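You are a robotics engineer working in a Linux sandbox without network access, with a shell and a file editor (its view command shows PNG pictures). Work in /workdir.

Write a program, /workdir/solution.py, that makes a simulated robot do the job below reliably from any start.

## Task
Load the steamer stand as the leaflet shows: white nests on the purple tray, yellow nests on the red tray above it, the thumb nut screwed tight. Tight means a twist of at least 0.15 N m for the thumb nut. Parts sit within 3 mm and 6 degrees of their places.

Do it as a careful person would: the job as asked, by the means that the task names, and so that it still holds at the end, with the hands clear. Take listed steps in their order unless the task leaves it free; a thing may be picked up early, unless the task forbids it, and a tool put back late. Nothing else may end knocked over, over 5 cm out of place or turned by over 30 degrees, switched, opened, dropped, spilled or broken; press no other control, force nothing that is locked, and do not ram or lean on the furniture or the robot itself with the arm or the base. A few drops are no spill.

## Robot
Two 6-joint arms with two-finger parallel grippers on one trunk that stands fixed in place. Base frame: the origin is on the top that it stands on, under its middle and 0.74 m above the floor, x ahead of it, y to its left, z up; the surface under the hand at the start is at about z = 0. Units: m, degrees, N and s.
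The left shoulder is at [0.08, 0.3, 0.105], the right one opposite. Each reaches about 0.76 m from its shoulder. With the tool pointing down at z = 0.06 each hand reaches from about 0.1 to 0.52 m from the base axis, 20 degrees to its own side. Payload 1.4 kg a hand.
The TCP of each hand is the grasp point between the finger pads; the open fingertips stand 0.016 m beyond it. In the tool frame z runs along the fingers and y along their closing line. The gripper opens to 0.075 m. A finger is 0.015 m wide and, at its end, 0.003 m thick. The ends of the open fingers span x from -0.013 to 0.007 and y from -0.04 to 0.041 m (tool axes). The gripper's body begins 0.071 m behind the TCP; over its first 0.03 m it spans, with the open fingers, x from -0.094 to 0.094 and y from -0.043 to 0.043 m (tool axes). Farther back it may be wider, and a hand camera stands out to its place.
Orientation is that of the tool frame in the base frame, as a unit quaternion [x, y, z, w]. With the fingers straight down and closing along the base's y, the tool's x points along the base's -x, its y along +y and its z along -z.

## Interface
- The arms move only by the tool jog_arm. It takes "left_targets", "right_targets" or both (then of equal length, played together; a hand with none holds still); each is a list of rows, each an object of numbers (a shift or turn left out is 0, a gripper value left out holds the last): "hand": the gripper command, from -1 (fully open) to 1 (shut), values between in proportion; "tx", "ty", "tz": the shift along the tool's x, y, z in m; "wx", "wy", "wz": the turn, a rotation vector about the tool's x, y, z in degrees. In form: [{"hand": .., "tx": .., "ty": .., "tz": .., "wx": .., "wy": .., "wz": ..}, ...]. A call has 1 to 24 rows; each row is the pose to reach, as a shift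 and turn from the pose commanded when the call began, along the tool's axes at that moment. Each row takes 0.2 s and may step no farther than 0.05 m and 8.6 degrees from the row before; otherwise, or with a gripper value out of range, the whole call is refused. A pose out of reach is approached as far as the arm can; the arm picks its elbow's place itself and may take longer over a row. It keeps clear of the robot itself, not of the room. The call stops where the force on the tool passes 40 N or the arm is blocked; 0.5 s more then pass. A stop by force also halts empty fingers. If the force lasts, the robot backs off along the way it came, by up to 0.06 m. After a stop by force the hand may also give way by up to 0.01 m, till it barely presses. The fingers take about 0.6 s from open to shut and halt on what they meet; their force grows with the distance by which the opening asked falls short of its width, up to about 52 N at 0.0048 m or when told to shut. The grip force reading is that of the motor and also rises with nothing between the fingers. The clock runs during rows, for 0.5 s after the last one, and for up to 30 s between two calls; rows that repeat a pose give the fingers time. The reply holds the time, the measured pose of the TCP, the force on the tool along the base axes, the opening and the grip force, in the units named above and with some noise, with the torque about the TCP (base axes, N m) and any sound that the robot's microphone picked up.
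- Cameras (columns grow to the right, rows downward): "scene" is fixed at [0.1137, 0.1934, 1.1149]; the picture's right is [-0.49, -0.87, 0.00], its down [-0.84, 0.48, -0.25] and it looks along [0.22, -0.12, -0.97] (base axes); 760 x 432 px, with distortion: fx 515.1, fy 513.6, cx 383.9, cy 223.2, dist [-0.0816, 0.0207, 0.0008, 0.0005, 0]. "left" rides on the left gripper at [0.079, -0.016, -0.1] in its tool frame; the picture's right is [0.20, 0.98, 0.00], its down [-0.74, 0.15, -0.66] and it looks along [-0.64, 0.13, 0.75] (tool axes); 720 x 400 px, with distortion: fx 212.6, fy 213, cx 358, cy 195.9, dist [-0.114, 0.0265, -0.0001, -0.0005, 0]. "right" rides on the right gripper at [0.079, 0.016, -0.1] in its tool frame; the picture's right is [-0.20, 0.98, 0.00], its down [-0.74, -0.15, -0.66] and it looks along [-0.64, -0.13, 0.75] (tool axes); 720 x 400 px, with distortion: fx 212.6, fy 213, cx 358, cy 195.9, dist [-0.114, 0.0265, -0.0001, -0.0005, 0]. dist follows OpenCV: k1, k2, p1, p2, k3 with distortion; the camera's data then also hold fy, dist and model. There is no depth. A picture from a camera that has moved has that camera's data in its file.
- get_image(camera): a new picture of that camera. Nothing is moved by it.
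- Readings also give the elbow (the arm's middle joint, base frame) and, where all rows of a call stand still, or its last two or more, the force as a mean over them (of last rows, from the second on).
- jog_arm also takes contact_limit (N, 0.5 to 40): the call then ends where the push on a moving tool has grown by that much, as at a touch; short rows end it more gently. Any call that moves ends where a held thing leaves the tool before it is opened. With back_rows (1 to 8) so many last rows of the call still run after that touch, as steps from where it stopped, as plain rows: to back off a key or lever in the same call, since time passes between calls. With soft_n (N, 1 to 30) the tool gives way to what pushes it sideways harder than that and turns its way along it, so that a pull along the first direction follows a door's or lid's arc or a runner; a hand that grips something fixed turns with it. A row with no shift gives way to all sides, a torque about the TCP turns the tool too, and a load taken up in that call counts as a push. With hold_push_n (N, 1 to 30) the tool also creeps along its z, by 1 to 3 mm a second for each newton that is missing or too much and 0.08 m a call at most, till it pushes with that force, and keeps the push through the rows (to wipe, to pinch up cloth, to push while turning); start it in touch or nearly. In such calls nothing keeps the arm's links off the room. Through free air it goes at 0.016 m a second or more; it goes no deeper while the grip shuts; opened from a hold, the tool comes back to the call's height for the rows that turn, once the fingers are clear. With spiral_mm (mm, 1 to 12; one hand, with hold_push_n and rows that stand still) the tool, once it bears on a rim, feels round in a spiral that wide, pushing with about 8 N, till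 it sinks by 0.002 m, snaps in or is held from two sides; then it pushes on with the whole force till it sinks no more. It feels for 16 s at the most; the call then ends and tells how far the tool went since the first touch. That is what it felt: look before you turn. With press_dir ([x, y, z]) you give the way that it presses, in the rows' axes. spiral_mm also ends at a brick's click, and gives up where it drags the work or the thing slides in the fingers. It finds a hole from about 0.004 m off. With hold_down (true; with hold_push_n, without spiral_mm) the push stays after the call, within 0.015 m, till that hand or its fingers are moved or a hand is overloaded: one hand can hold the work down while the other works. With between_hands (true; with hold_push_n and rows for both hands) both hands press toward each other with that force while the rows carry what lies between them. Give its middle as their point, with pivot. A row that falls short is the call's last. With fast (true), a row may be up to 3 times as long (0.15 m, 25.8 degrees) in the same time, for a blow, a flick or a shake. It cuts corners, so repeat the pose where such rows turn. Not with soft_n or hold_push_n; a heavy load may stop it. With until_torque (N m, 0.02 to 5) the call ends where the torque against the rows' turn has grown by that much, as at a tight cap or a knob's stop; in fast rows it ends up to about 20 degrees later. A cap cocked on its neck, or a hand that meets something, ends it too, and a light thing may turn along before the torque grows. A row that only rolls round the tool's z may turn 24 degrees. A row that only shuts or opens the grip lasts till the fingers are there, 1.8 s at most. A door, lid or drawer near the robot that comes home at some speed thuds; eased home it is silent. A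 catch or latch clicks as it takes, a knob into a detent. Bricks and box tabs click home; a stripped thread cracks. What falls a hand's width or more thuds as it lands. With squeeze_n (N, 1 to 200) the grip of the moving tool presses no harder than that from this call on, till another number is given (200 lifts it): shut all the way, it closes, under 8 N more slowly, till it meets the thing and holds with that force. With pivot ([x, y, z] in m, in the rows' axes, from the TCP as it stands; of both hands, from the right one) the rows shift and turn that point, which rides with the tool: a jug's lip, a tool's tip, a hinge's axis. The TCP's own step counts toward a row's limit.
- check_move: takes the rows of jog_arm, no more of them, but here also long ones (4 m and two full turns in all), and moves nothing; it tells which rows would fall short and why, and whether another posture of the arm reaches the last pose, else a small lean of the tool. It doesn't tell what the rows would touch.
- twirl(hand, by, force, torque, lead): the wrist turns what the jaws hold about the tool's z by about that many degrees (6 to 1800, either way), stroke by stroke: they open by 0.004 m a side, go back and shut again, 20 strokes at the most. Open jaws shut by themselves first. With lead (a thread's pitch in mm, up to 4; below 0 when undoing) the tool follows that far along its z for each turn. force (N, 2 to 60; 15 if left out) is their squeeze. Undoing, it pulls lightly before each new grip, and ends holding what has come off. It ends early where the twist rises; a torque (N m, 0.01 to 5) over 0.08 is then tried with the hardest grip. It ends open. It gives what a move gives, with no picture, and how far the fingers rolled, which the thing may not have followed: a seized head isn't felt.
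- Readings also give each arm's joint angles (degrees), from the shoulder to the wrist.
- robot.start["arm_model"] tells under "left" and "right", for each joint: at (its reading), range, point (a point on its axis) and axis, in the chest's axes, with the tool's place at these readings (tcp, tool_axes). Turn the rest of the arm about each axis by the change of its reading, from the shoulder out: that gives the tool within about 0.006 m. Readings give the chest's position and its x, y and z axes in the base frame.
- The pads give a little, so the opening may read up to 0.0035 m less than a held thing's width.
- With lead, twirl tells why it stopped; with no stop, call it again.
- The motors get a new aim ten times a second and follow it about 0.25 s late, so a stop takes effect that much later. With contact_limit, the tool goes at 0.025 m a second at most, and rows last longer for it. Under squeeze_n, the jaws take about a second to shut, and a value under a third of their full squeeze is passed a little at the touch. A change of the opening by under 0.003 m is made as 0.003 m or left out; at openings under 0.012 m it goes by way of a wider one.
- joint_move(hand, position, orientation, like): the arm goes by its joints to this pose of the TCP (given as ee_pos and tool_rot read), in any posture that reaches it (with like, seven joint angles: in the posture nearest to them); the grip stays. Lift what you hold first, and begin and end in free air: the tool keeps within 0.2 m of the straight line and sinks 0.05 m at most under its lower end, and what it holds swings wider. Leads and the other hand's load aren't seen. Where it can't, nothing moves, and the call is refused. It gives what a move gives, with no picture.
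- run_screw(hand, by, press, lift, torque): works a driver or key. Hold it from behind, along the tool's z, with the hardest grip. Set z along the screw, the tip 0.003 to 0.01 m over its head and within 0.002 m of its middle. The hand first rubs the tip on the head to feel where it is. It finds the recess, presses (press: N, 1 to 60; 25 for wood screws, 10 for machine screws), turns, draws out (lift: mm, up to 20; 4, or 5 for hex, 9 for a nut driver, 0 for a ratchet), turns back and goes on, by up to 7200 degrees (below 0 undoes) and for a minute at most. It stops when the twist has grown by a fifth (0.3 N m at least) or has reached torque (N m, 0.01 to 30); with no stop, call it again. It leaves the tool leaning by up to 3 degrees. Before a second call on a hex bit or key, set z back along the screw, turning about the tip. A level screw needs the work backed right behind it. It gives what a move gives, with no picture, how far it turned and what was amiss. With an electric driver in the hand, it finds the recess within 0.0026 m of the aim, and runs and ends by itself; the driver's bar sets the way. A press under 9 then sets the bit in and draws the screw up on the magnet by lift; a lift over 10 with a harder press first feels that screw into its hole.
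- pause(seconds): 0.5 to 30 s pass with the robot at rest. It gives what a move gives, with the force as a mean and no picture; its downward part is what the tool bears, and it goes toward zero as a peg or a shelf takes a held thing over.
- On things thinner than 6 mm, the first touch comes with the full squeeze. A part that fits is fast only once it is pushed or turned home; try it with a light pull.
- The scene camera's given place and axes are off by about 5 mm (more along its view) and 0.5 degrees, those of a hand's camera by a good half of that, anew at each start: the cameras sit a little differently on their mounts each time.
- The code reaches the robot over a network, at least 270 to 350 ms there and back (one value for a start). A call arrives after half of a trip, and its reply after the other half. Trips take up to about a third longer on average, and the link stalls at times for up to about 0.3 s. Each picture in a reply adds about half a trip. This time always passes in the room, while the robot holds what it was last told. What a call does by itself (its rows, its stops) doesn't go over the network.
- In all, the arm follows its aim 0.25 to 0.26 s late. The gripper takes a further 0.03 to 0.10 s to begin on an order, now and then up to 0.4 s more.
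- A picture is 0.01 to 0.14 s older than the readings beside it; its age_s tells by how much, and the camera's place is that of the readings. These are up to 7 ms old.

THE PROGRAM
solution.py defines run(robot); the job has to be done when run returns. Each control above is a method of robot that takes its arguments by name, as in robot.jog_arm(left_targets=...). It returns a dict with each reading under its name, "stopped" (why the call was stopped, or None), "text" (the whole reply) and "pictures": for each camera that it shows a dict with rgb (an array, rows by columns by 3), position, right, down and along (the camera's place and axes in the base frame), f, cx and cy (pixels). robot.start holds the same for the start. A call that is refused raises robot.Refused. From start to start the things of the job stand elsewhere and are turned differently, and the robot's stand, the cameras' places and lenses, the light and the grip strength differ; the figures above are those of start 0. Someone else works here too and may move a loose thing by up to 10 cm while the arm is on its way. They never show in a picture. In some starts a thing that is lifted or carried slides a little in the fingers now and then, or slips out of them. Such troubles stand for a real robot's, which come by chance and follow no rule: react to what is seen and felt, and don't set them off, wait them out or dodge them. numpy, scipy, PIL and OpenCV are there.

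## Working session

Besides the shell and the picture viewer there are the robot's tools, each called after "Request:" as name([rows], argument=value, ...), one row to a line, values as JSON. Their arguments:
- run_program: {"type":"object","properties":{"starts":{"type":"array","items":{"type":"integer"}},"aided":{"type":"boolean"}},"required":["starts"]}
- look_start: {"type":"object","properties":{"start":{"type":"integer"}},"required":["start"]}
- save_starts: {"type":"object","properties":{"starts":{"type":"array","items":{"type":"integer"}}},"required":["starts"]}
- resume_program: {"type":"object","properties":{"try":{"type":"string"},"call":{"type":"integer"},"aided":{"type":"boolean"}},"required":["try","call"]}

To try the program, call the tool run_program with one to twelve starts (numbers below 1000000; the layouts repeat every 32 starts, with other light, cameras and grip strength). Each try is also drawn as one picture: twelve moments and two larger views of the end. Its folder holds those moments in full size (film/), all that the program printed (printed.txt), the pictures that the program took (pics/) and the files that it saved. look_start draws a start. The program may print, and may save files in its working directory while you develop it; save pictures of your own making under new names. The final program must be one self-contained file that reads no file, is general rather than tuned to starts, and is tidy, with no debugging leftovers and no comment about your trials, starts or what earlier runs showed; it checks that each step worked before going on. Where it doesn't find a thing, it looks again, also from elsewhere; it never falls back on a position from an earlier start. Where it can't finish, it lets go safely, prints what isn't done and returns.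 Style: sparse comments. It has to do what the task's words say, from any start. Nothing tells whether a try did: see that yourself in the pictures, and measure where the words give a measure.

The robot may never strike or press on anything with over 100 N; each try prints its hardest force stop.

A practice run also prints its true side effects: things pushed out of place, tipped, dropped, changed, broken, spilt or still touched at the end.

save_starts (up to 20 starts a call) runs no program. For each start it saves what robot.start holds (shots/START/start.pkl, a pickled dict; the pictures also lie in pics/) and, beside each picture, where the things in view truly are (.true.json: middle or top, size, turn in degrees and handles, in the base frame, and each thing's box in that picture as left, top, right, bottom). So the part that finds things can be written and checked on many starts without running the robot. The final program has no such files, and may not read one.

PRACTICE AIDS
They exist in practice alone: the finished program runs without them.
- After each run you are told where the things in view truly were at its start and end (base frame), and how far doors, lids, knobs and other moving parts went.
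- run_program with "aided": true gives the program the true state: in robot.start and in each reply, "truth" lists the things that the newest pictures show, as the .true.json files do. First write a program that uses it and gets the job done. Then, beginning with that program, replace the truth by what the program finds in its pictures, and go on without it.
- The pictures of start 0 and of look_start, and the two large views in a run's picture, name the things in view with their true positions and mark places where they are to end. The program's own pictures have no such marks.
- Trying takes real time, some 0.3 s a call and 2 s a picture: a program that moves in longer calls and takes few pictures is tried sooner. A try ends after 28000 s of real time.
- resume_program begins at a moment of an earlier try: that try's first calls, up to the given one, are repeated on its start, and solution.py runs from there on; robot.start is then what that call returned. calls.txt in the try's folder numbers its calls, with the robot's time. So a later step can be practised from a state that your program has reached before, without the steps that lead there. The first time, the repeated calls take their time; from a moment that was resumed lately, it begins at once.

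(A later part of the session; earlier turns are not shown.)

```bash
cd /workdir && cat src/a_geo.py src/b_arm.py
```

```text
"""Load the steamer stand: purple tray, white nests, red tray, yellow nests, thumb nut.

The arms' readings are only roughly true, so the program keeps a model of their errors and
fits it, together with the places of the parts, to everything that the cameras measure.
"""
import itertools

import cv2
import numpy as np
from scipy.optimize import linear_sum_assignment
from scipy.spatial.transform import Rotation

DEG = np.pi / 180
UP = np.array([0., 0., 1.])

# Sizes of the parts, in m. Each part's frame lies in the middle of its underside.
TRAY_R, TRAY_H, RIM_Z, FLOOR_R, FLOOR_Z, HUB_R = .098, .05, .0135, .094, .005, .0135
POCKET_AT, RING_IN, RING_OUT, RING_Z = .058, .029, .0338, .0088
DISC_R, DISC_Z, POST_HALF, POST_Z, STUD_R, STUD_Z = .08, .032, .006, .1245, .004, .148
NEST_R, NEST_H = .028, .018
NUT_R, NUT_H, THREAD_Z = .017, .024, .139
WIDE_OPEN = .075
NAMES = {'stand': 'stand', 'purple': 'purple tray', 'white': 'white nest', 'red': 'red tray',
         'yellow': 'yellow nest', 'nut': 'thumb nut'}


class Trouble(Exception):
    """A step did not work; it may be tried again."""


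class OutOfReach(Trouble):
    """An arm cannot get to a pose."""


class Resisted(Trouble):
    """A turn has met the torque at which it was to end."""


# ---------------------------------------------------------------- geometry

def norm(v):
    return np.linalg.norm(v, axis=-1)


def unit(v):
    return v / (norm(v)[..., None] + 1e-12)


def vec(*parts):
    return np.stack(np.broadcast_arrays(*parts), -1).astype(float)


def polar(angle):
    return vec(np.cos(angle), np.sin(angle), 0)


def wrap(angle, period=2 * np.pi):
    return (angle + period / 2) % period - period / 2


def motion(shift, turn=(0., 0., 0.)):
    """4 x 4 poses from shifts and rotation vectors."""
    shift, turn = np.broadcast_arrays(np.asarray(shift, float), np.asarray(turn, float))
    T = np.tile(np.eye(4), shift.shape[:-1] + (1, 1))
    T[..., :3, :3] = Rotation.from_rotvec(turn.reshape(-1, 3).copy()).as_matrix().reshape(shift.shape + (3,))
    T[..., :3, 3] = shift
    return T


def twist(T):
    """Shift and rotation vector of poses that turn by well under half a turn."""
    sine = vec(T[..., 2, 1] - T[..., 1, 2], T[..., 0, 2] - T[..., 2, 0], T[..., 1, 0] - T[..., 0, 1]) / 2
    angle = np.arctan2(norm(sine), (T[..., 0, 0] + T[..., 1, 1] + T[..., 2, 2] - 1) / 2)
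    return np.concatenate([T[..., :3, 3], unit(sine) * angle[..., None]], -1)


def inverse(T):
    out = T.copy()
    out[..., :3, :3] = np.swapaxes(T[..., :3, :3], -1, -2)
    out[..., :3, 3:] = -out[..., :3, :3] @ T[..., :3, 3:]
    return out


def apply(T, points):
    return points @ np.swapaxes(T[..., :3, :3], -1, -2) + (T[..., None, :3, 3] if T.ndim > 2 else T[:3, 3])


def from_axes(place, axes):
    return motion(place, Rotation.from_matrix(np.array(axes, float).T).as_rotvec())


def upright(place, yaw=0.):
    return motion(place, vec(0, 0, yaw))


def yaw_of(T):
    return np.arctan2(T[..., 1, 0], T[..., 0, 0])


def heading_of(tool):
    return np.arctan2(-tool[..., 0, 1], tool[..., 1, 1])


def bearing_of(v):
    return np.arctan2(v[..., 1], v[..., 0])


def lean_of(T):
    return np.arccos(np.clip(T[..., 2, 2], -1, 1))


def tool_pose(place, heading, tilt):
    """Fingers down, tilted toward `heading` about their level closing line; the camera trails."""
    return upright(place, heading) @ motion(np.zeros(3), vec(0, np.pi - np.asarray(tilt), 0))


def raised(T, height):
    return motion(vec(0, 0, height)) @ T


def distance_to(points, a, b):
    share = (((points - a) * (b - a)).sum(-1) / norm(b - a) ** 2).clip(0, 1)
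    return norm(points - a - share[..., None] * (b - a))


def gap_to(centres, radii, cylinder):
    x, y, radius, bottom, top = cylinder
    side = np.hypot(centres[..., 0] - x, centres[..., 1] - y) - radius
    over = np.maximum(centres[..., 2] - top, bottom - centres[..., 2])
    return np.hypot(side.clip(0), over.clip(0)) + np.maximum(side, over).clip(None, 0) - radii


def grid(*axes):
    return [a.ravel() for a in np.meshgrid(*axes, indexing='ij')]


# ---------------------------------------------------------------- arms

JOINTS = [0, 1, 3, 4, 5, 6]
# Spread of an arm's errors: joint offsets, sag of four joints, base pose, camera mount.
ARM_SPREAD = np.r_[[2.5 * DEG] * 6, .015, .015, .15, .15, [.007] * 3, [.8 * DEG] * 3, [.003] * 3, [.3 * DEG] * 3]
# How far friction makes each joint trail its aim, more per kg m that it bears, and how far a tray weighs it down.
LAG, LAG_GROWTH = np.array([.5, .38, .95, .38, .68, .65]) * DEG, np.array([0, .8, 0, 3.9, 17, 0]) * DEG
DROOP, TRAY_DROOP = np.array([0, .12, .08, .1, 0, 0]) * DEG, np.array([0, .2, .15, .4, 0, 0]) * DEG


def hand_spheres(width, side):
    """Spheres (x, y, z, radius) that fill the hand, in the tool frame."""
    out = []
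    for z in (.014, .009, .003, -.004, -.012, -.021, -.031, -.042, -.053):
        r = np.interp(z, [-.05, -.03, .016], [.012, .007, .0015])
        back = np.interp(z, [-.061, -.05, -.034, -.014, .016], [-.094, -.065, -.045, -.024, -.006])
        for x in np.linspace(back + r, .006 - r, 2 + int((.006 - back - 2 * r) / max(.007, 1.3 * r))):
            out += [(x, s * (width / 2 + r), z, r) for s in (-1, 1)]
    half = max(.032, width / 2 + .016)
    out += [(x, y, -.075, .013) for x in np.linspace(-.082, -.005, 6) for y in np.linspace(-half, half, 7)]
    out += [(-.044, 0, z, .033) for z in (-.1, -.125, -.15, -.175)] + [(-.08, 0, -.1, .018)]
    out += [(x, -.013 * side, -.105, .007) for x in np.linspace(-.01, .055, 7)]
    return np.array(out + [(.079, -.016 * side, -.1, .016), (.085, -.017 * side, -.114, .021)])


class Arm:
    """One arm: kinematics with and without its errors, and moves that allow for joint friction."""

    def __init__(self, robot, name):
        start, model = robot.start, robot.start['arm_model'][name]
        self.robot, self.name, self.side = robot, name, 1 if name == 'left' else -1
        self.at = np.array(model['at'])[JOINTS] * DEG
        self.low, self.high = np.array(model['range'])[JOINTS].T * DEG
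        self.points = np.array(model['point'])[JOINTS] + start['chest position']
        self.axes = unit(np.array(model['axis'])[JOINTS])
        self.screws = np.zeros((6, 4, 4))
        self.screws[:, :3, :3] = np.cross(np.eye(3), self.axes[:, None])
        self.screws[:, :3, 3] = np.cross(self.points, self.axes)
        self.flange = from_axes(np.add(model['tcp'], start['chest position']), model['tool_axes'])
        self.mount = inverse(self.flange) @ camera_pose(start['pictures'][name])
        self.base = self.points[0] * [1, 1, 0]
        self.errors, self.drag, self.gains = np.zeros(len(ARM_SPREAD)), np.zeros((2, 6)), np.ones(3, np.float32)
        self.q, self.aim, self.adrift = self.at.copy(), self.at.copy(), True
        self.width, self.reply, self.load, self.hold = start[name + '_width'], start, None, None

    def burden(self, q):
        """The arm's weight as a torque on each joint, in kg m."""
        at, along = self.joints(self.links(q))
        masses = np.stack([at[..., 1:3, :].mean(-2), at[..., 2:4, :].mean(-2), at[..., 4, :], at[..., 5, :]], -2)
        levers = masses[..., None, :, :] - at[..., None, :]
        borne = np.triu(np.ones((6, 4)), -1) * [1.5, 1, .9, .7]
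        return (np.cross((levers * borne[..., None]).sum(-2), -UP) * along).sum(-1)

    def links(self, q, errors=None):
        if errors is not None:
            q = q + errors[..., :6] + self.burden(q) * (errors[..., 6:10] @ np.eye(4, 6, 1))
            T = motion(self.points[0] + errors[..., 10:13], errors[..., 13:16]) @ motion(-self.points[0])
        else:
            T = np.eye(4)
        out = []
        for i, screw in enumerate(self.screws):
            angle = (q[..., i] - self.at[i])[..., None, None]
            T = T @ (np.eye(4) + np.sin(angle) * screw + (1 - np.cos(angle)) * (screw @ screw))
            out.append(T)
        return np.stack(out, -3)

    def joints(self, links):
        turn = links[..., :3, :3]
        return (turn @ self.points[..., None])[..., 0] + links[..., :3, 3], (turn @ self.axes[..., None])[..., 0]

    def read_pose(self, q):
        return self.links(q)[..., 5, :, :] @ self.flange

    def tool(self, q=None):
        return self.links(self.q if q is None else q, self.errors)[..., 5, :, :] @ self.flange

    def eye(self, q, errors=None):
        errors = self.errors if errors is None else errors
        return self.links(q, errors)[..., 5, :, :] @ self.flange @ self.lens(errors)

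    def lens(self, errors=None):
        errors = self.errors if errors is None else errors
        return motion(errors[..., 16:19]) @ self.mount @ motion(np.zeros(3), errors[..., 19:])

    def sensitivity(self, q, pose):
        """A pose in the camera's frame, and how that changes with the arm's errors."""
        varied = self.errors + 1e-5 * np.eye(len(self.errors) + 1, len(self.errors), -1)
        seen = inverse(self.eye(q[..., None, :], varied)) @ pose[..., None, :, :]
        change = twist(inverse(seen[..., :1, :, :]) @ seen[..., 1:, :, :])
        return seen[..., 0, :, :], np.swapaxes(change, -1, -2) / 1e-5

    def jacobian(self, links, point):
        at, along = self.joints(links)
        return np.swapaxes(np.concatenate([np.cross(along, point[..., None, :] - at), along], -1), -1, -2)

    def solve(self, goal, q=None, true=True, margin=3 * DEG):
        """Joint readings at which the tool is at `goal`, and whether there are any."""
        low, high = self.low + margin, self.high - margin
        low[2] += 3 * margin
        if q is None:
            bearing = bearing_of(goal[..., :3, 3] - self.base)
            roll = wrap(heading_of(goal) - bearing)
            q = vec(bearing * np.sign(self.axes[0, 2]), .3, 1.4, 1, np.pi / 2, roll * np.sign(self.axes[5, 2]))
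        q = np.clip(np.broadcast_to(q, goal.shape[:-2] + (6,)), low, high)
        for _ in range(16):
            links = self.links(q, self.errors if true else None)
            T = links[..., 5, :, :] @ self.flange
            miss = np.concatenate([(goal - T)[..., :3, 3], twist(goal @ inverse(T))[..., 3:]], -1)
            if np.abs(miss).max() < 1e-5:
                break
            J = self.jacobian(links, T[..., :3, 3])
            Jt = np.swapaxes(J, -1, -2)
            step = np.linalg.solve(Jt @ J + 1e-4 * np.eye(6), Jt @ miss[..., None])[..., 0]
            q = np.clip(q + step / np.maximum(1, np.abs(step).max(-1, keepdims=True) / .5), low, high)
        return q, np.abs(miss).max(-1) < 5e-4

    def hand(self, width=None, load=None):
        hand = hand_spheres(self.width if width is None else width, self.side)
        return hand if load is None else np.vstack([load, hand])

    def own_gap(self, q, hand, errors=None):
        """Least gap between these spheres of the hand and the arm's own foot, shoulder and links."""
        links = self.links(q, errors)
        at, _ = self.joints(links)
        centres, radii = apply(links[..., 5, :, :] @ self.flange, hand[:, :3]), hand[:, 3]
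        foot = norm((np.abs(centres - self.base) - [.052, .052, .055]).clip(0)) - radii
        turret = gap_to(centres, radii, (*self.base[:2], .052, 0, .137))
        shoulder, elbow, wrist = (at[..., i:i + 1, :] for i in (1, 2, 3))
        front, bend = shoulder + .018 * unit((shoulder - self.base) * [1, 1, 0]), .66 * shoulder + .34 * elbow
        upper = np.minimum(distance_to(centres, front, bend), distance_to(centres, bend, elbow)) - radii - .032
        fore = distance_to(centres[..., -1:, :], elbow, wrist) - .06
        return np.minimum(np.minimum(foot, turret), np.minimum(upper, fore)).min(-1)

    def spheres(self, q, width=None, load=None):
        """Centres and radii of spheres round the hand, its load and the arm."""
        links = self.links(q, self.errors)
        hand = self.hand(width, load)
        at, _ = self.joints(links)
        share = np.linspace(0, 1, 7)[:, None]
        limbs = [at[..., i:i + 1, :] * (1 - share) + at[..., i + 1:i + 2, :] * share for i in (2, 1)]
        centres = [apply(links[..., 5, :, :] @ self.flange, hand[:, :3]), at[..., 4:5, :]] + limbs
        return np.concatenate(centres, -2), np.r_[hand[:, 3], [.04] * 15]

    def call(self, control, **arguments):
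        try:
            reply = self.reply = getattr(self.robot, control)(**arguments)
        except self.robot.Refused as refusal:
            raise Trouble(f'the {self.name} arm refused: {refusal}') from None
        read = motion(reply[self.name + '_ee_pos'], Rotation.from_quat(reply[self.name + '_tool_rot']).as_rotvec())
        self.q = self.solve(read, np.array(reply[self.name + '_joint angles'])[JOINTS] * DEG, False, -DEG)[0]
        self.width = reply[self.name + '_width']
        return reply

    def find_aim(self):
        """Rows count from the commanded pose, which only a joint move sets outright."""
        self.aim = np.clip(self.q, self.low + DEG, self.high - DEG)
        T = self.read_pose(self.aim)
        self.call('joint_move', hand=self.name, position=T[:3, 3].tolist(),
                  orientation=Rotation.from_matrix(T[:3, :3]).as_quat().tolist())
        self.adrift = False

    def send(self, aims, width=None, **options):
        chain = np.vstack([self.aim, np.clip(aims, self.low + .3 * DEG, self.high - .3 * DEG)])
        counts = 1 + (self.lengths(chain) / .049).astype(int)
        aims = np.vstack([np.linspace(a, b, n + 1)[1:] for a, b, n in zip(chain, chain[1:], counts)])
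        hand = {} if width is None else {'hand': float(np.clip(1 - 2 * width / WIDE_OPEN, -1, 1))}
        for batch in np.split(aims, range(24, len(aims), 24)):
            T = inverse(self.read_pose(self.aim)) @ self.read_pose(batch)
            steps = np.c_[T[:, :3, 3], Rotation.from_matrix(T[:, :3, :3]).as_rotvec(degrees=True)]
            rows = [dict(zip(('tx', 'ty', 'tz', 'wx', 'wy', 'wz'), step.tolist()), **hand) for step in steps]
            before = self.q.copy()  #D
            reply = self.call('jog_arm', **{self.name + '_targets': rows}, **options)
            DEV['moves'].append((len(DEV['log']), self.name, before, batch, self.q.copy(), self.load and self.load.kind, self.drag.copy(), sys._getframe(1).f_code.co_name))  #D
            self.aim = batch[-1]
            why = reply['stopped'] or next((key for key in reply if 'out of reach' in key), None)
            if why:
                self.aim, self.adrift = self.q.copy(), True
                raise (Resisted if 'torque grew' in why else Trouble)(f'the {self.name} arm stopped: {why}')

    def ahead(self, q, way=0):
        """The aim that keeps the joints going that way (1 or -1) at q; with 0, friction alone holds them."""
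        droop = DROOP + TRAY_DROOP * bool(self.load and self.load.is_tray)
        lag = LAG + LAG_GROWTH * np.abs(self.burden(q)) + self.drag.mean(0)
        return q - droop + (self.drag[0] - self.drag[1]) / 2 + way * lag

    def learn_drag(self, goal, way, rate):
        miss = np.clip((goal - self.q) * way, -.4 * DEG, .4 * DEG)
        self.drag = np.clip(self.drag + rate * miss * np.array([way > .9, way < -.9]), -.6 * DEG, .8 * DEG)

    def follow(self, path, speed, width=None, free=True, **options):
        """Run along closely spaced joint values, at no more than `speed` (m/s, at each of them)."""
        steps = self.lengths(path) + 1e-6
        speed = np.broadcast_to(speed, len(path))
        run = np.r_[0, np.cumsum(steps)]
        bound = np.r_[.02, speed[1:-1], .02] ** 2
        pace = np.sqrt((bound + .6 * np.abs(run - run[:, None])).min(1))
        times = np.r_[0, np.cumsum(2 * steps / (pace[1:] + pace[:-1]))]
        if times[-1] > 4.2 and len(path) > 2:
            half = int(np.clip(np.searchsorted(times, times[-1] / 2), 1, len(path) - 2))
            self.follow(path[:half + 1], speed[:half + 1], width, False, **options)
            return self.follow(path[half:], speed[half:], width, free, **options)
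        count = min(21, int(np.ceil(times[-1] / .2)))
        ticks = np.linspace(0, times[-1], count + 1)
        Q = np.stack([np.interp(ticks, times, column) for column in path.T], 1)
        rate = np.diff(Q, axis=0)
        ways = np.clip(np.cumsum(rate[:1], 0) / (.1 * DEG), -1, 1)
        for change in rate[1:]:
            ways = np.vstack([ways, np.clip(ways[-1] + change / (.1 * DEG), -1, 1)])
        lead = np.vstack([rate[1:], np.zeros(6)]) * [0, 0, 0, 1, 1, 1]
        aims = self.ahead(Q[1:], ways) + lead
        self.send(np.vstack([aims, aims[-1], self.ahead(Q[-1])]), width, **options)
        if free:
            self.learn_drag(Q[-1], ways[-1] * (np.abs(rate[-3:].sum(0)) > .3 * DEG), .2)

    def lengths(self, path):
        T = self.read_pose(path)
        step = twist(inverse(T[..., :-1, :, :]) @ T[..., 1:, :, :])
        joints = np.abs(np.diff(path, axis=-2)).max(-1)
        return np.maximum(norm(step[..., :3]), np.maximum(.36 * norm(step[..., 3:]), .25 * joints))

    def line(self, goal, count=None):
        """Joint values along the straight way from here to a pose."""
        here = self.tool()
        turn = twist(inverse(here) @ goal)[3:]
        share = np.linspace(0, 1, count or 3 + int(norm((goal - here)[:3, 3]) / .004 + norm(turn) / DEG))[:, None]
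        T = motion(share * (goal - here)[:3, 3]) @ here @ motion(np.zeros(3), share * turn)
        path, reached = self.solve(T, self.q, margin=.5 * DEG)
        if not reached[2:].all():
            raise OutOfReach(f'the {self.name} arm cannot reach there')
        return path

    def glide(self, goal, speed=.05, width=None, free=True):
        self.follow(self.line(goal), speed, width, free)

    def nudge(self, change):
        way, goal = np.sign(change), self.q + change
        self.send([self.ahead(goal, way)] * 3 + [self.ahead(goal)])
        self.learn_drag(goal, way, .5)

    def lowered(self, q, point, height):
        """q with the shoulder alone turned until `point` of the tool is at that height."""
        q = q.copy()
        for _ in range(3):
            links = self.links(q, self.errors)
            place = apply(links[5] @ self.flange, point)
            q[1] += (height - place[2]) / self.jacobian(links, place)[2, 1]
        return q

    def glide_shoulder(self, angle):
        """Turn the shoulder alone, slowly, while friction holds the other joints."""
        way = np.sign(angle - self.q[1]) * np.eye(6)[1]
        path = np.linspace(self.q, self.q + way * abs(angle - self.q[1]), 7)[1:]
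        self.send([*self.ahead(path, way), self.ahead(path[-1], way), self.ahead(path[-1])])

    def hover(self, goal, lift):
        """Go to where the shoulder alone will lower the tool by `lift` to the goal."""
        q = self.solve(goal, self.q, margin=DEG)[0]
        self.glide(self.tool(self.lowered(q, np.zeros(3), goal[2, 3] + lift)))

    def settle(self, goal, point, within, hovering=False, tries=6):
        """Bring `point` of the tool to where it is at `goal`, within (across, height, angle).

        The large joints move in jerks, so the wrist takes up what they leave. When hovering, the
        hand stays up, at a spot from which the shoulder alone will lower it to the goal.
        """
        target = apply(goal, point)
        scale = 1 / np.repeat(within, [2, 1, 3])
        for _ in range(tries):
            q = self.lowered(self.q, point, target[2]) if hovering else self.q
            links = self.links(q, self.errors)
            T = links[5] @ self.flange
            miss = np.r_[target - apply(T, point), twist(goal @ inverse(T))[3:]] * scale
            note('   settle', miss)  #D
            if max(norm(miss[:2]), abs(miss[2]), norm(miss[3:])) < 1:
                return
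            J = self.jacobian(links, apply(T, point)) * scale[:, None]
            jerk = np.array([.15, 0 if hovering else .15, .25, .1, .1, .1]) * DEG * norm(J.T) + .1
            options = []
            for chosen in map(np.array, itertools.product([False, True], repeat=6)):
                change = np.zeros(6)
                change[chosen] = np.linalg.lstsq(J[:, chosen], miss, rcond=None)[0]
                options.append((np.sum((miss - J @ change) ** 2) + np.sum(jerk[chosen] ** 2), change))
            change = min(options, key=lambda option: option[0])[1] * [1, not hovering, 1, 1, 1, 1]
            if not change.any():
                return
            self.nudge(change / max(1, np.abs(change).max() / (3 * DEG)))

    def rest(self):
        self.send([self.ahead(self.q)])

    def grip(self, width, squeeze=None):
        self.send([self.aim], width, **({} if squeeze is None else {'squeeze_n': squeeze}))
```

```bash
cd /workdir && cat src/c_see.py src/d_map.py
```

```text
# ---------------------------------------------------------------- pictures

WOOD = np.array([150., 128., 95.])


def camera_pose(picture):
    return from_axes(picture['position'], [picture['right'], picture['down'], picture['along']])


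def sample(image, pixels, how=cv2.INTER_LINEAR):
    flat = pixels.reshape(len(pixels), -1, 2).astype(np.float32)
    values = cv2.remap(image, flat[..., 0], flat[..., 1], how, borderMode=cv2.BORDER_REPLICATE)
    return values.reshape(pixels.shape[:-1] + image.shape[2:])


def blur(image, sigma):
    return cv2.GaussianBlur(image, (0, 0), sigma)


def wall(eye, middle, radius, low, high, outward, count, foot=None):
    """Where a round wall is seen to meet what lies outside (1) or inside (-1) it.

    Gives points, their tangents and the way toward that side.
    """
    out = polar(np.arange(count) * 2 * np.pi / count)
    top = middle + radius * out + high * UP
    bottom = middle + (foot or radius) * out + low * UP
    seen = ((eye - top) * out).sum(1) * outward > -((foot or radius) - radius) * (eye - top)[:, 2] / (high - low)
    return np.where(seen[:, None], bottom, top), np.cross(UP, out), out * outward


def hidden(points, eye, cylinders):
    """Which points lie behind any of the upright cylinders (x, y, radius, bottom, top)."""
    if not len(cylinders):
        return np.zeros(len(points), bool)
    x, y, radius, bottom, top = np.asarray(cylinders, float).T[..., None]
    ray = eye - points
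    ends = np.sort([(level - points[:, 2]) / (ray[:, 2] + 1e-9) for level in (bottom, top)], 0).clip(0, 1)
    offset = vec(x, y) - points[:, :2]
    along = np.clip((offset * ray[:, :2]).sum(-1) / (norm(ray[:, :2]) ** 2 + 1e-12), *ends)
    return ((norm(offset - along[..., None] * ray[:, :2]) < radius) & (ends[1] > ends[0])).any(0)


def pockets(tray):
    return apply(tray, POCKET_AT * polar(np.arange(4) * np.pi / 2))


def tray_edges(eye):
    rings = [wall(eye, middle, radius, FLOOR_Z, RING_Z, side, 40)
             for middle in pockets(np.eye(4)) for radius, side in ((RING_IN, -1), (RING_OUT, 1))]
    points, along, out = (np.vstack(part) for part in zip(*rings))
    level_with_rim = points + (eye - points) * ((RIM_Z - points[:, 2]) / (eye[2] - points[:, 2] + 1e-9))[:, None]
    seen = norm(level_with_rim[:, :2]) < FLOOR_R
    return points[seen], along[seen], out[seen]


def laden_tray_edges(eye):
    """With the rim, for views in which nests hide most of the rings."""
    rim = wall(eye, 0, FLOOR_R - .0005, FLOOR_Z, RIM_Z - .0012, -1, 60)
    return [np.vstack(parts) for parts in zip(tray_edges(eye), rim)]


def outline(radius, low, high, foot=None):
    def edges(eye):
        points, along, out = wall(eye, 0, radius, low, high, 1, 90, foot)
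        return points, along, -out
    return edges


def nut_edges(eye):
    cap, stem = outline(.0168, .007, .0228)(eye), outline(.009, 0, .007)(eye)
    angles, heights = grid(bearing_of(eye) + np.array([-1, 1]) * np.arccos(min(1, NUT_R / norm(eye[:2]))),
                           np.linspace(.009, .021, 1 + int(14 * norm(unit(eye)[:2]) ** 2)))
    flanks = NUT_R * polar(angles) + heights[:, None] * UP, 0 * polar(angles) + UP, -polar(angles)
    free = np.r_[~hidden(cap[0] + .03 * unit(cap[0] - eye), eye, [(0, 0, .009, 0, .007)]), heights > 0,
                 ~hidden(stem[0], eye, [(0, 0, .0175, .006, .0228)]) & (np.arange(90) % 2 == 0)]
    return [np.vstack(parts)[free] for parts in zip(cap, flanks, stem)]


EDGES = {'purple': tray_edges, 'red': tray_edges, 'stand': outline(.0797, DISC_Z - .001, DISC_Z),
         'white': outline(NEST_R, 0, NEST_H, .0272), 'yellow': outline(NEST_R, 0, NEST_H, .0272),
         'nut': nut_edges, 'laden': laden_tray_edges}


# A colour mix in which each kind is brighter than its surround, and how far inside (px) its edge then shows.
# The nut may be brighter or darker: it has two mixes, in which any step counts.
MIXES = {**dict.fromkeys(('purple', 'red', 'laden'), ((1, -1, 0), 0)), 'stand': ((-1, 0, 1.5), .15),
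         'white': ((-1, .3, 1.1), 0), 'yellow': ((0, 1, -1.4), .6), 'nut': (((1, 1.5), (0, 0), (0, -1.5)), .5)}


def likeness(rgb, kind):
    """For each pixel, from 0 to 1, how much its colour is that of this kind of part."""
    red, green, blue = np.moveaxis(rgb, -1, 0)

    def over(value, level, soft):
        return np.clip((value - level) / soft + .5, 0, 1)

    if kind in ('purple', 'red'):
        purple = over(blue - green, .3 * (red - green), 4)
        return over(red, 1.6 * green + 8, 8) * over(blue, green - 8, 4) * (purple if kind == 'purple' else 1 - purple)
    if kind == 'yellow':
        return over(green, 1.9 * blue + 8, 15) * over(green, .5 * red, 10)
    plain = over(green, .76 * red, 8) * over(1.12 * red + 4, green, 6)
    grey = over(blue / (red + 2), .74, .08) * plain
    if kind == 'nut':
        return np.maximum(grey * over(170, red, 50), plain * over(62, red, 20))
    return grey * over(red, 85 if kind == 'white' else 50, 30)


class Fit:
    """A part's pose in a camera's frame, with the equations (lhs @ twist = rhs) that its edges give."""

    def __init__(self, pose, lhs, rhs, found, sought):
        self.pose, self.lhs, self.rhs, self.found, self.sought = pose, lhs, rhs, found, sought

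    def good(self, share=.5, least=25):
        return self.found >= max(least, share * self.sought)


class View:
    """A hand's picture, with the best present guess at its camera's pose."""

    def __init__(self, arm, picture):
        self.arm, self.q, self.pose = arm, arm.q, arm.eye(arm.q)
        self.rgb = picture['rgb'].astype(np.float32) * arm.gains
        self.focal = np.array([picture['f'], picture.get('fy', picture['f'])])
        self.middle = np.array([picture['cx'], picture['cy']])
        self.bend = np.array(picture.get('dist', np.zeros(5)), float)
        self.size = np.array(self.rgb.shape[1::-1])
        self.clear = np.ones(self.rgb.shape[:2], np.uint8)

    def project(self, points):
        """Pixels of points given in the camera's frame."""
        flat = points[..., :2] / np.maximum(points[..., 2:], 1e-3)
        x, y = flat[..., 0], flat[..., 1]
        rr = np.minimum(x * x + y * y, 1.6 * norm(self.size / 2 / self.focal) ** 2)
        k1, k2, p1, p2, k3 = self.bend
        skew = vec(2 * p1 * x * y + p2 * (rr + 2 * x * x), p1 * (rr + 2 * y * y) + 2 * p2 * x * y).clip(-.05, .05)
        return ((flat * (1 + rr * (k1 + rr * (k2 + rr * k3)))[..., None] + skew) * self.focal + self.middle).clip(-9999, 9999)

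    def pixels(self, points):
        return self.project((points - self.pose[:3, 3]) @ self.pose[:3, :3])

    def shows(self, pixels, border=2):
        inside = ((pixels > border) & (pixels < self.size - 1 - border)).all(-1)
        column, row = np.moveaxis(np.clip(np.round(pixels), 0, self.size - 1).astype(int), -1, 0)
        return inside & (self.clear[row, column] > 0)

    def cover(self, centres, radii):
        """Mark the part of the picture that these spheres take up."""
        local = apply(inverse(self.pose), centres)
        for point, radius in zip(local, radii):
            if point[2] > radius + .01:
                across = unit(np.cross(point, [1., 0, 0]))
                round_it = polar(np.arange(12) * np.pi / 6)[:, :2] @ np.array([across, np.cross(unit(point), across)])
                cv2.fillConvexPoly(self.clear, self.project(point + radius * round_it).round().astype(np.int32), 0)

    def plan(self, cells, covers=()):
        """The colours at these points of a level plane, and how well each is seen."""
        pixels, rays = self.pixels(cells), self.pose[:3, 3] - cells
        margin = sample(blur(self.clear.astype(np.float32), 3), pixels) ** 8
        weight = self.shows(pixels) * margin * (rays[..., 2] / norm(rays) ** 2) ** 2
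        weight[weight > 0] *= ~hidden(cells[weight > 0], self.pose[:3, 3], covers)
        return sample(self.rgb, pixels), weight

    def edge_shifts(self, image, pixels, tangent, normal, span):
        """How far along each normal the image rises most steeply, and how steeply."""
        offsets = np.arange(-span - 2, span + 2.01, .25)
        strip = pixels[:, None, None] + offsets[:, None, None] * normal[:, None, None]
        profile = sample(image, strip + np.array([-.8, 0, .8])[:, None] * tangent[:, None, None], cv2.INTER_CUBIC)
        slope = np.gradient(cv2.GaussianBlur(profile.mean(2), (13, 1), 2.2), .25, axis=1)
        if slope.ndim > 2:
            slope = norm(slope)
            slope -= 1.5 * np.percentile(slope, 20)
        peak = 8 + (slope * np.exp(-.25 * (offsets / span) ** 2))[:, 8:-8].argmax(1)
        height = slope[np.arange(len(peak)), peak]
        weight = (slope - .6 * height[:, None]).clip(0) * (np.abs(offsets - offsets[peak, None]) < 2)
        return weight @ offsets / (weight.sum(1) + 1e-9), height

    def snap(self, kind, guess, reach=.024):
        """Shift a guess on its level to where the part's outline lies on the most edges."""
        image = blur(self.rgb @ np.array(MIXES[kind][0], np.float32), 1).reshape(*self.clear.shape, -1)
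        points, along, inward = EDGES[kind](apply(inverse(guess), self.pose[:3, 3]))
        normal = self.across(inverse(self.pose) @ guess, points, along, inward)[2]
        shifts = vec(*grid(*[np.linspace(-reach, reach, 33)] * 2), 0)
        pixels = self.pixels(apply(guess, points) + shifts[:, None])
        step = sample(image, pixels + 2 * normal) - sample(image, pixels - 2 * normal)
        rise = norm(step) if step.shape[-1] > 1 else step[..., 0]
        return motion(shifts[(np.tanh(rise / 20) * self.shows(pixels)).sum(1).argmax()]) @ guess

    def across(self, pose, points, along, inward):
        """Pixels, tangents and inward normals of an outline that has this pose in the camera's frame."""
        pixels = self.project(apply(pose, points))
        tangent, inner = (self.project(apply(pose, points + 1e-4 * way)) - pixels for way in (along, inward))
        normal = unit(tangent)[:, ::-1] * [1, -1]
        return pixels, unit(tangent), normal * np.sign((inner * normal).sum(1))[:, None]

    def fit(self, kind, guess, spread, spans, covers=()):
        """Move a part's outline from `guess` onto its edges in the picture."""
        mix, inset = MIXES[kind]
        image = self.rgb @ np.array(mix, np.float32)
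        prior = np.r_[spread, .25] ** -2.
        first = pose = inverse(self.pose) @ guess
        for span in spans:
            points, along, inward = EDGES[kind](inverse(pose)[:3, 3])
            if len(points) < 9:
                return Fit(first, None, None, 0, 0)
            pixels, tangent, normal = self.across(pose, points, along, inward)
            sought = self.shows(pixels + 2 * normal) & self.shows(pixels - 2 * normal)
            sought &= ~hidden(apply(self.pose @ pose, points), self.pose[:3, 3], covers)
            shift, height = self.edge_shifts(image, pixels + inset * normal, tangent, normal, span)
            use = sought & (height > 2) & (np.abs(shift) < span)
            moved = self.project(apply(pose @ motion(1e-5 * np.eye(6)[:, :3], 1e-5 * np.eye(6)[:, 3:]), points))
            J, shift = np.c_[((moved - pixels) * normal).sum(-1).T / 1e-5, np.ones(len(points))][use], shift[use]
            pull, step = np.r_[twist(inverse(pose) @ first), 0] * prior, np.zeros(7)
            for softness in np.array([2, 1, .5, .3, .3]) * span:
                trust = (1 + ((shift - J @ step) / softness) ** 2) ** -2. / .45 ** 2
                lhs, rhs = J.T * trust @ J, J.T * trust @ shift
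                step = np.linalg.solve(lhs + np.diag(prior), rhs + pull)
            pose = pose @ motion(step[:3], step[3:6])
        blend = lhs[:6, 6] / (lhs[6, 6] + prior[6])
        lhs, rhs = lhs[:6, :6] - np.outer(blend, lhs[6, :6]), rhs[:6] - blend * rhs[6]
        return Fit(pose, lhs, rhs - lhs @ step[:6], int((np.abs(shift - J @ step) < .7).sum()), int(sought.sum()))


def disc(radius, step, hole=-1.):
    reach = np.arange(-int(radius / step) - 1, int(radius / step) + 2) * step
    distance = np.hypot(reach[:, None], reach)
    return (np.clip((radius - distance) / step + .5, 0, 1) * np.clip((distance - hole) / step + .5, 0, 1)).astype(np.float32)


def mean_under(kernel, image, valid):
    """Mean of the valid pixels under the kernel, and the share of them that is valid."""
    share, total = (cv2.filter2D(layer.astype(np.float32), -1, kernel / kernel.sum(), borderType=cv2.BORDER_CONSTANT)
                    for layer in (valid, image * valid))
    return total / np.maximum(share, 1e-3), share


def fused(views, cells, measure, covers=()):
    """The mean over the views of some measures of colour at each cell, and where any view shows it."""
    total, weights = 0, 1e-9
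    for view in views:
        rgb, weight = view.plan(cells, covers)
        total, weights = total + np.array(measure(rgb)) * weight, weights + weight
    return *(total / weights), weights > .02


def wood_gains(views):
    """Factors that bring a camera's colours to those in which the table has the colour WOOD."""
    cells = vec(np.arange(.1, .55, .005)[:, None], np.arange(-.55, .55, .005), 0)
    return WOOD / np.median(np.vstack([rgb[weight > .5] for rgb, weight in (view.plan(cells) for view in views)]), 0)


FACES = {'purple': (FLOOR_R, .007), 'red': (FLOOR_R, .007), 'stand': (DISC_R, DISC_Z),
         'white': (NEST_R, .012), 'yellow': (NEST_R, .012), 'nut': (NUT_R, .017)}


def spot(views, kind, near, reach, z=0., covers=()):
    """Scores and rough poses of what looks like this kind of part within `reach` of a place."""
    def measure(rgb):
        like = likeness(rgb, kind)
        other = np.maximum(like, likeness(rgb, 'white')) if kind in ('yellow', 'nut') else like
        return like, other, rgb[..., 1] / (rgb[..., 0] + 10)

    radius, height = FACES[kind]
    step = .002 if reach < .3 else .003
    x, y = np.array(near)[:2, None] + np.arange(-reach - radius - .03, reach + radius + .03, step)
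    x = x[(x > -.1) & (x < .9)]
    covers = [cylinder for cylinder in covers if cylinder[4] > z + height + .005]
    like, other, pale, valid = fused(views, vec(x[:, None], y, z + height), measure, covers)
    inside, share = mean_under(disc(radius - .002, step), like, valid)
    gap = .012 if len(views) > 1 else .004 + .008 * norm(views[0].pose[:2, 3] - near[:2]) / views[0].pose[2, 3]
    outside, seen = mean_under(disc(radius + gap + .012, step, radius + gap), other, valid)
    score = (inside - outside) * np.sqrt(np.minimum(share, 2 * seen).clip(0)) * (share > .35)
    score[np.hypot(x[:, None] - near[0], y - near[1]) > reach] = 0
    found = []
    while len(found) < 12 and score.max() > .2:
        i, j = np.unravel_index(score.argmax(), score.shape)
        found.append((float(score[i, j]), upright([x[i], y[j], z])))
        score[np.hypot(x[:, None] - x[i], y - y[j]) < 1.7 * radius] = 0
    if found and kind in ('purple', 'red'):
        dx, dy, yaw = grid(np.arange(-.016, .017, .002), np.arange(-.016, .017, .002), np.arange(0, 90, 3) * DEG)
        poses = upright(found[0][1][:3, 3] + vec(dx, dy, 0), yaw)
        rings = (pockets(np.eye(4))[:, None] + .0314 * polar(np.arange(16) * np.pi / 8)).reshape(-1, 3)
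        ridge = mean_under(disc(.003, step), pale, valid)[0] - mean_under(disc(.012, step), pale, valid)[0]
        cells = (apply(poses, rings)[..., 1::-1] - [y[0], x[0]]) / step
        return [(found[0][0], poses[sample(ridge * valid, cells).mean(1).argmax()])]
    return found


POST_YAWS = np.arange(90) * DEG


def post_votes(view, place):
    """How well the edges of the stand's square post fit each of POST_YAWS."""
    toward = (view.pose[:3, 3] - place) * [1, 1, 0]
    across = np.cross(UP, unit(toward))
    offsets = np.arange(-.014, .0141, .0001)
    pixels = view.pixels(place + np.arange(DISC_Z + .008, POST_Z - .002, .001)[:, None, None] * UP + offsets[:, None] * across)
    rows = view.shows(pixels).all(1)
    if rows.sum() < 30:
        return 0 * POST_YAWS
    strip = cv2.GaussianBlur(sample(np.log(view.rgb + 10), pixels[rows], cv2.INTER_CUBIC), (0, 0), 2, sigmaY=1.5)
    slope = np.gradient(strip, axis=1)
    edge = np.sqrt(norm(slope) + 2 * np.abs(slope[..., 0] - slope[..., 2])).mean(0)
    edge -= blur(edge[None], 15)[0]
    corners = POST_HALF * 2 ** .5 * polar(POST_YAWS[:, None] + (np.arange(4) + .5) * np.pi / 2)
    nearness = corners @ unit(toward)
    sideways = corners @ across / (1 - nearness / norm(toward))
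    in_sight = nearness > nearness.min(1, keepdims=True)
    slips = np.arange(-.0025, .0026, .0001)[:, None, None]
    votes = (np.interp(sideways + slips, offsets, edge) * in_sight).sum(-1) - 2 * (slips[..., 0] / .01) ** 2 * edge.std()
    return votes.max(0) / edge.std()


# ---------------------------------------------------------------- calibration

class Mark:
    """A part during one spell in which it does not move."""

    def __init__(self, pose, height):
        self.pose = self.first = upright(np.r_[pose[:2, 3], height], yaw_of(pose))


class Survey:
    """Least squares over the errors of both arms and the poses of all marks."""

    MARK_SPREAD = np.array([.05, .05, .0003, .1 * DEG, .1 * DEG, .5])

    def __init__(self, arms):
        self.slots = {arm: i * len(ARM_SPREAD) + np.arange(len(ARM_SPREAD)) for i, arm in enumerate(arms)}
        self.spread = np.tile(ARM_SPREAD, len(self.slots))
        self.clear()

    def clear(self):
        self.covariance = self.given_marks = np.diag(self.spread ** 2)
        self.marks, self.sightings = [], []
        for arm in self.slots:
            arm.errors[:] = 0

    def columns(self, arm, mark):
        return np.r_[self.slots[arm], len(self.spread) + 6 * self.marks.index(mark) + np.arange(6)]

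    def doubt(self, view, pose, mark=None):
        """Spread of the pose in which the view shows a thing that stands at `pose`, or this mark."""
        J, columns = view.arm.sensitivity(view.q, pose)[1], self.slots[view.arm]
        if mark:
            J, columns = np.c_[J, np.eye(6)], self.columns(view.arm, mark)
        return np.sqrt((J @ self.covariance[np.ix_(columns, columns)] * J).sum(-1))

    def novelty(self, arm, q, pose):
        """How much a sighting from each of these postures would tell that is not yet known."""
        J = arm.sensitivity(q, pose)[1] / np.repeat([.0005, .15 * DEG], 3)[:, None]
        known = self.given_marks[np.ix_(self.slots[arm], self.slots[arm])]
        return np.linalg.slogdet(np.eye(6) + J @ known @ np.swapaxes(J, -1, -2))[1]

    def misses(self):
        """How far aside of its mark each sighting points."""
        return np.array([norm(np.cross(unit(seen[:3, 3]), (inverse(arm.eye(q)) @ mark.pose)[:3, 3]))
                         for arm, q, mark, seen, _, _ in self.sightings])

    def add(self, view, mark, fit):
        sight = inverse(fit.pose)[:3, 3]
        coarse = max(1, (norm(sight) / .28) ** 3)
        noise = np.diag(np.r_[[.0002 ** 2] * 3, [(.08 * DEG) ** 2] * 3])
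        noise[:3, :3] += .0003 ** 2 * np.outer(unit(sight), unit(sight))
        keep = np.linalg.inv(np.eye(6) + fit.lhs @ noise * coarse ** 2)
        self.sightings.append((view.arm, view.q, mark, fit.pose, keep @ fit.lhs, keep @ fit.rhs))
        if mark not in self.marks:
            self.marks.append(mark)
        self.solve()
        view.pose = view.arm.eye(view.q)

    def solve(self):
        count = len(self.spread)
        for turn in range(4):
            lhs = np.diag(np.r_[self.spread, np.tile(self.MARK_SPREAD, len(self.marks))] ** -2.)
            rhs = lhs @ np.concatenate([-arm.errors for arm in self.slots]
                                       + [twist(inverse(mark.pose) @ mark.first) for mark in self.marks])
            for arm in self.slots:
                mine = [s for s in self.sightings if s[0] is arm]
                if not mine:
                    continue
                seen, slopes = arm.sensitivity(np.array([s[1] for s in mine]), np.array([s[2].pose for s in mine]))
                for sighting, pose, slope in zip(mine, seen, slopes):
                    _, _, mark, measured, weight, pull = sighting
                    miss = twist(inverse(measured) @ pose)
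                    fresh = turn < 2 and sighting is self.sightings[-1]
                    trust = 1 if fresh else 1 / (1 + max(0, miss @ weight @ miss - 2 * miss @ pull) / 25)
                    J, columns = np.c_[slope, np.eye(6)], self.columns(arm, mark)
                    lhs[np.ix_(columns, columns)] += trust * J.T @ weight @ J
                    rhs[columns] += trust * J.T @ (pull - weight @ miss)
            step = np.linalg.solve(lhs, rhs)
            for arm, slot in self.slots.items():
                arm.errors += step[slot]
            for mark, change in zip(self.marks, step[count:].reshape(-1, 6)):
                mark.pose = mark.pose @ motion(change[:3], change[3:])
        self.covariance = np.linalg.inv(lhs)
        self.given_marks = np.linalg.inv(lhs[:count, :count])
```

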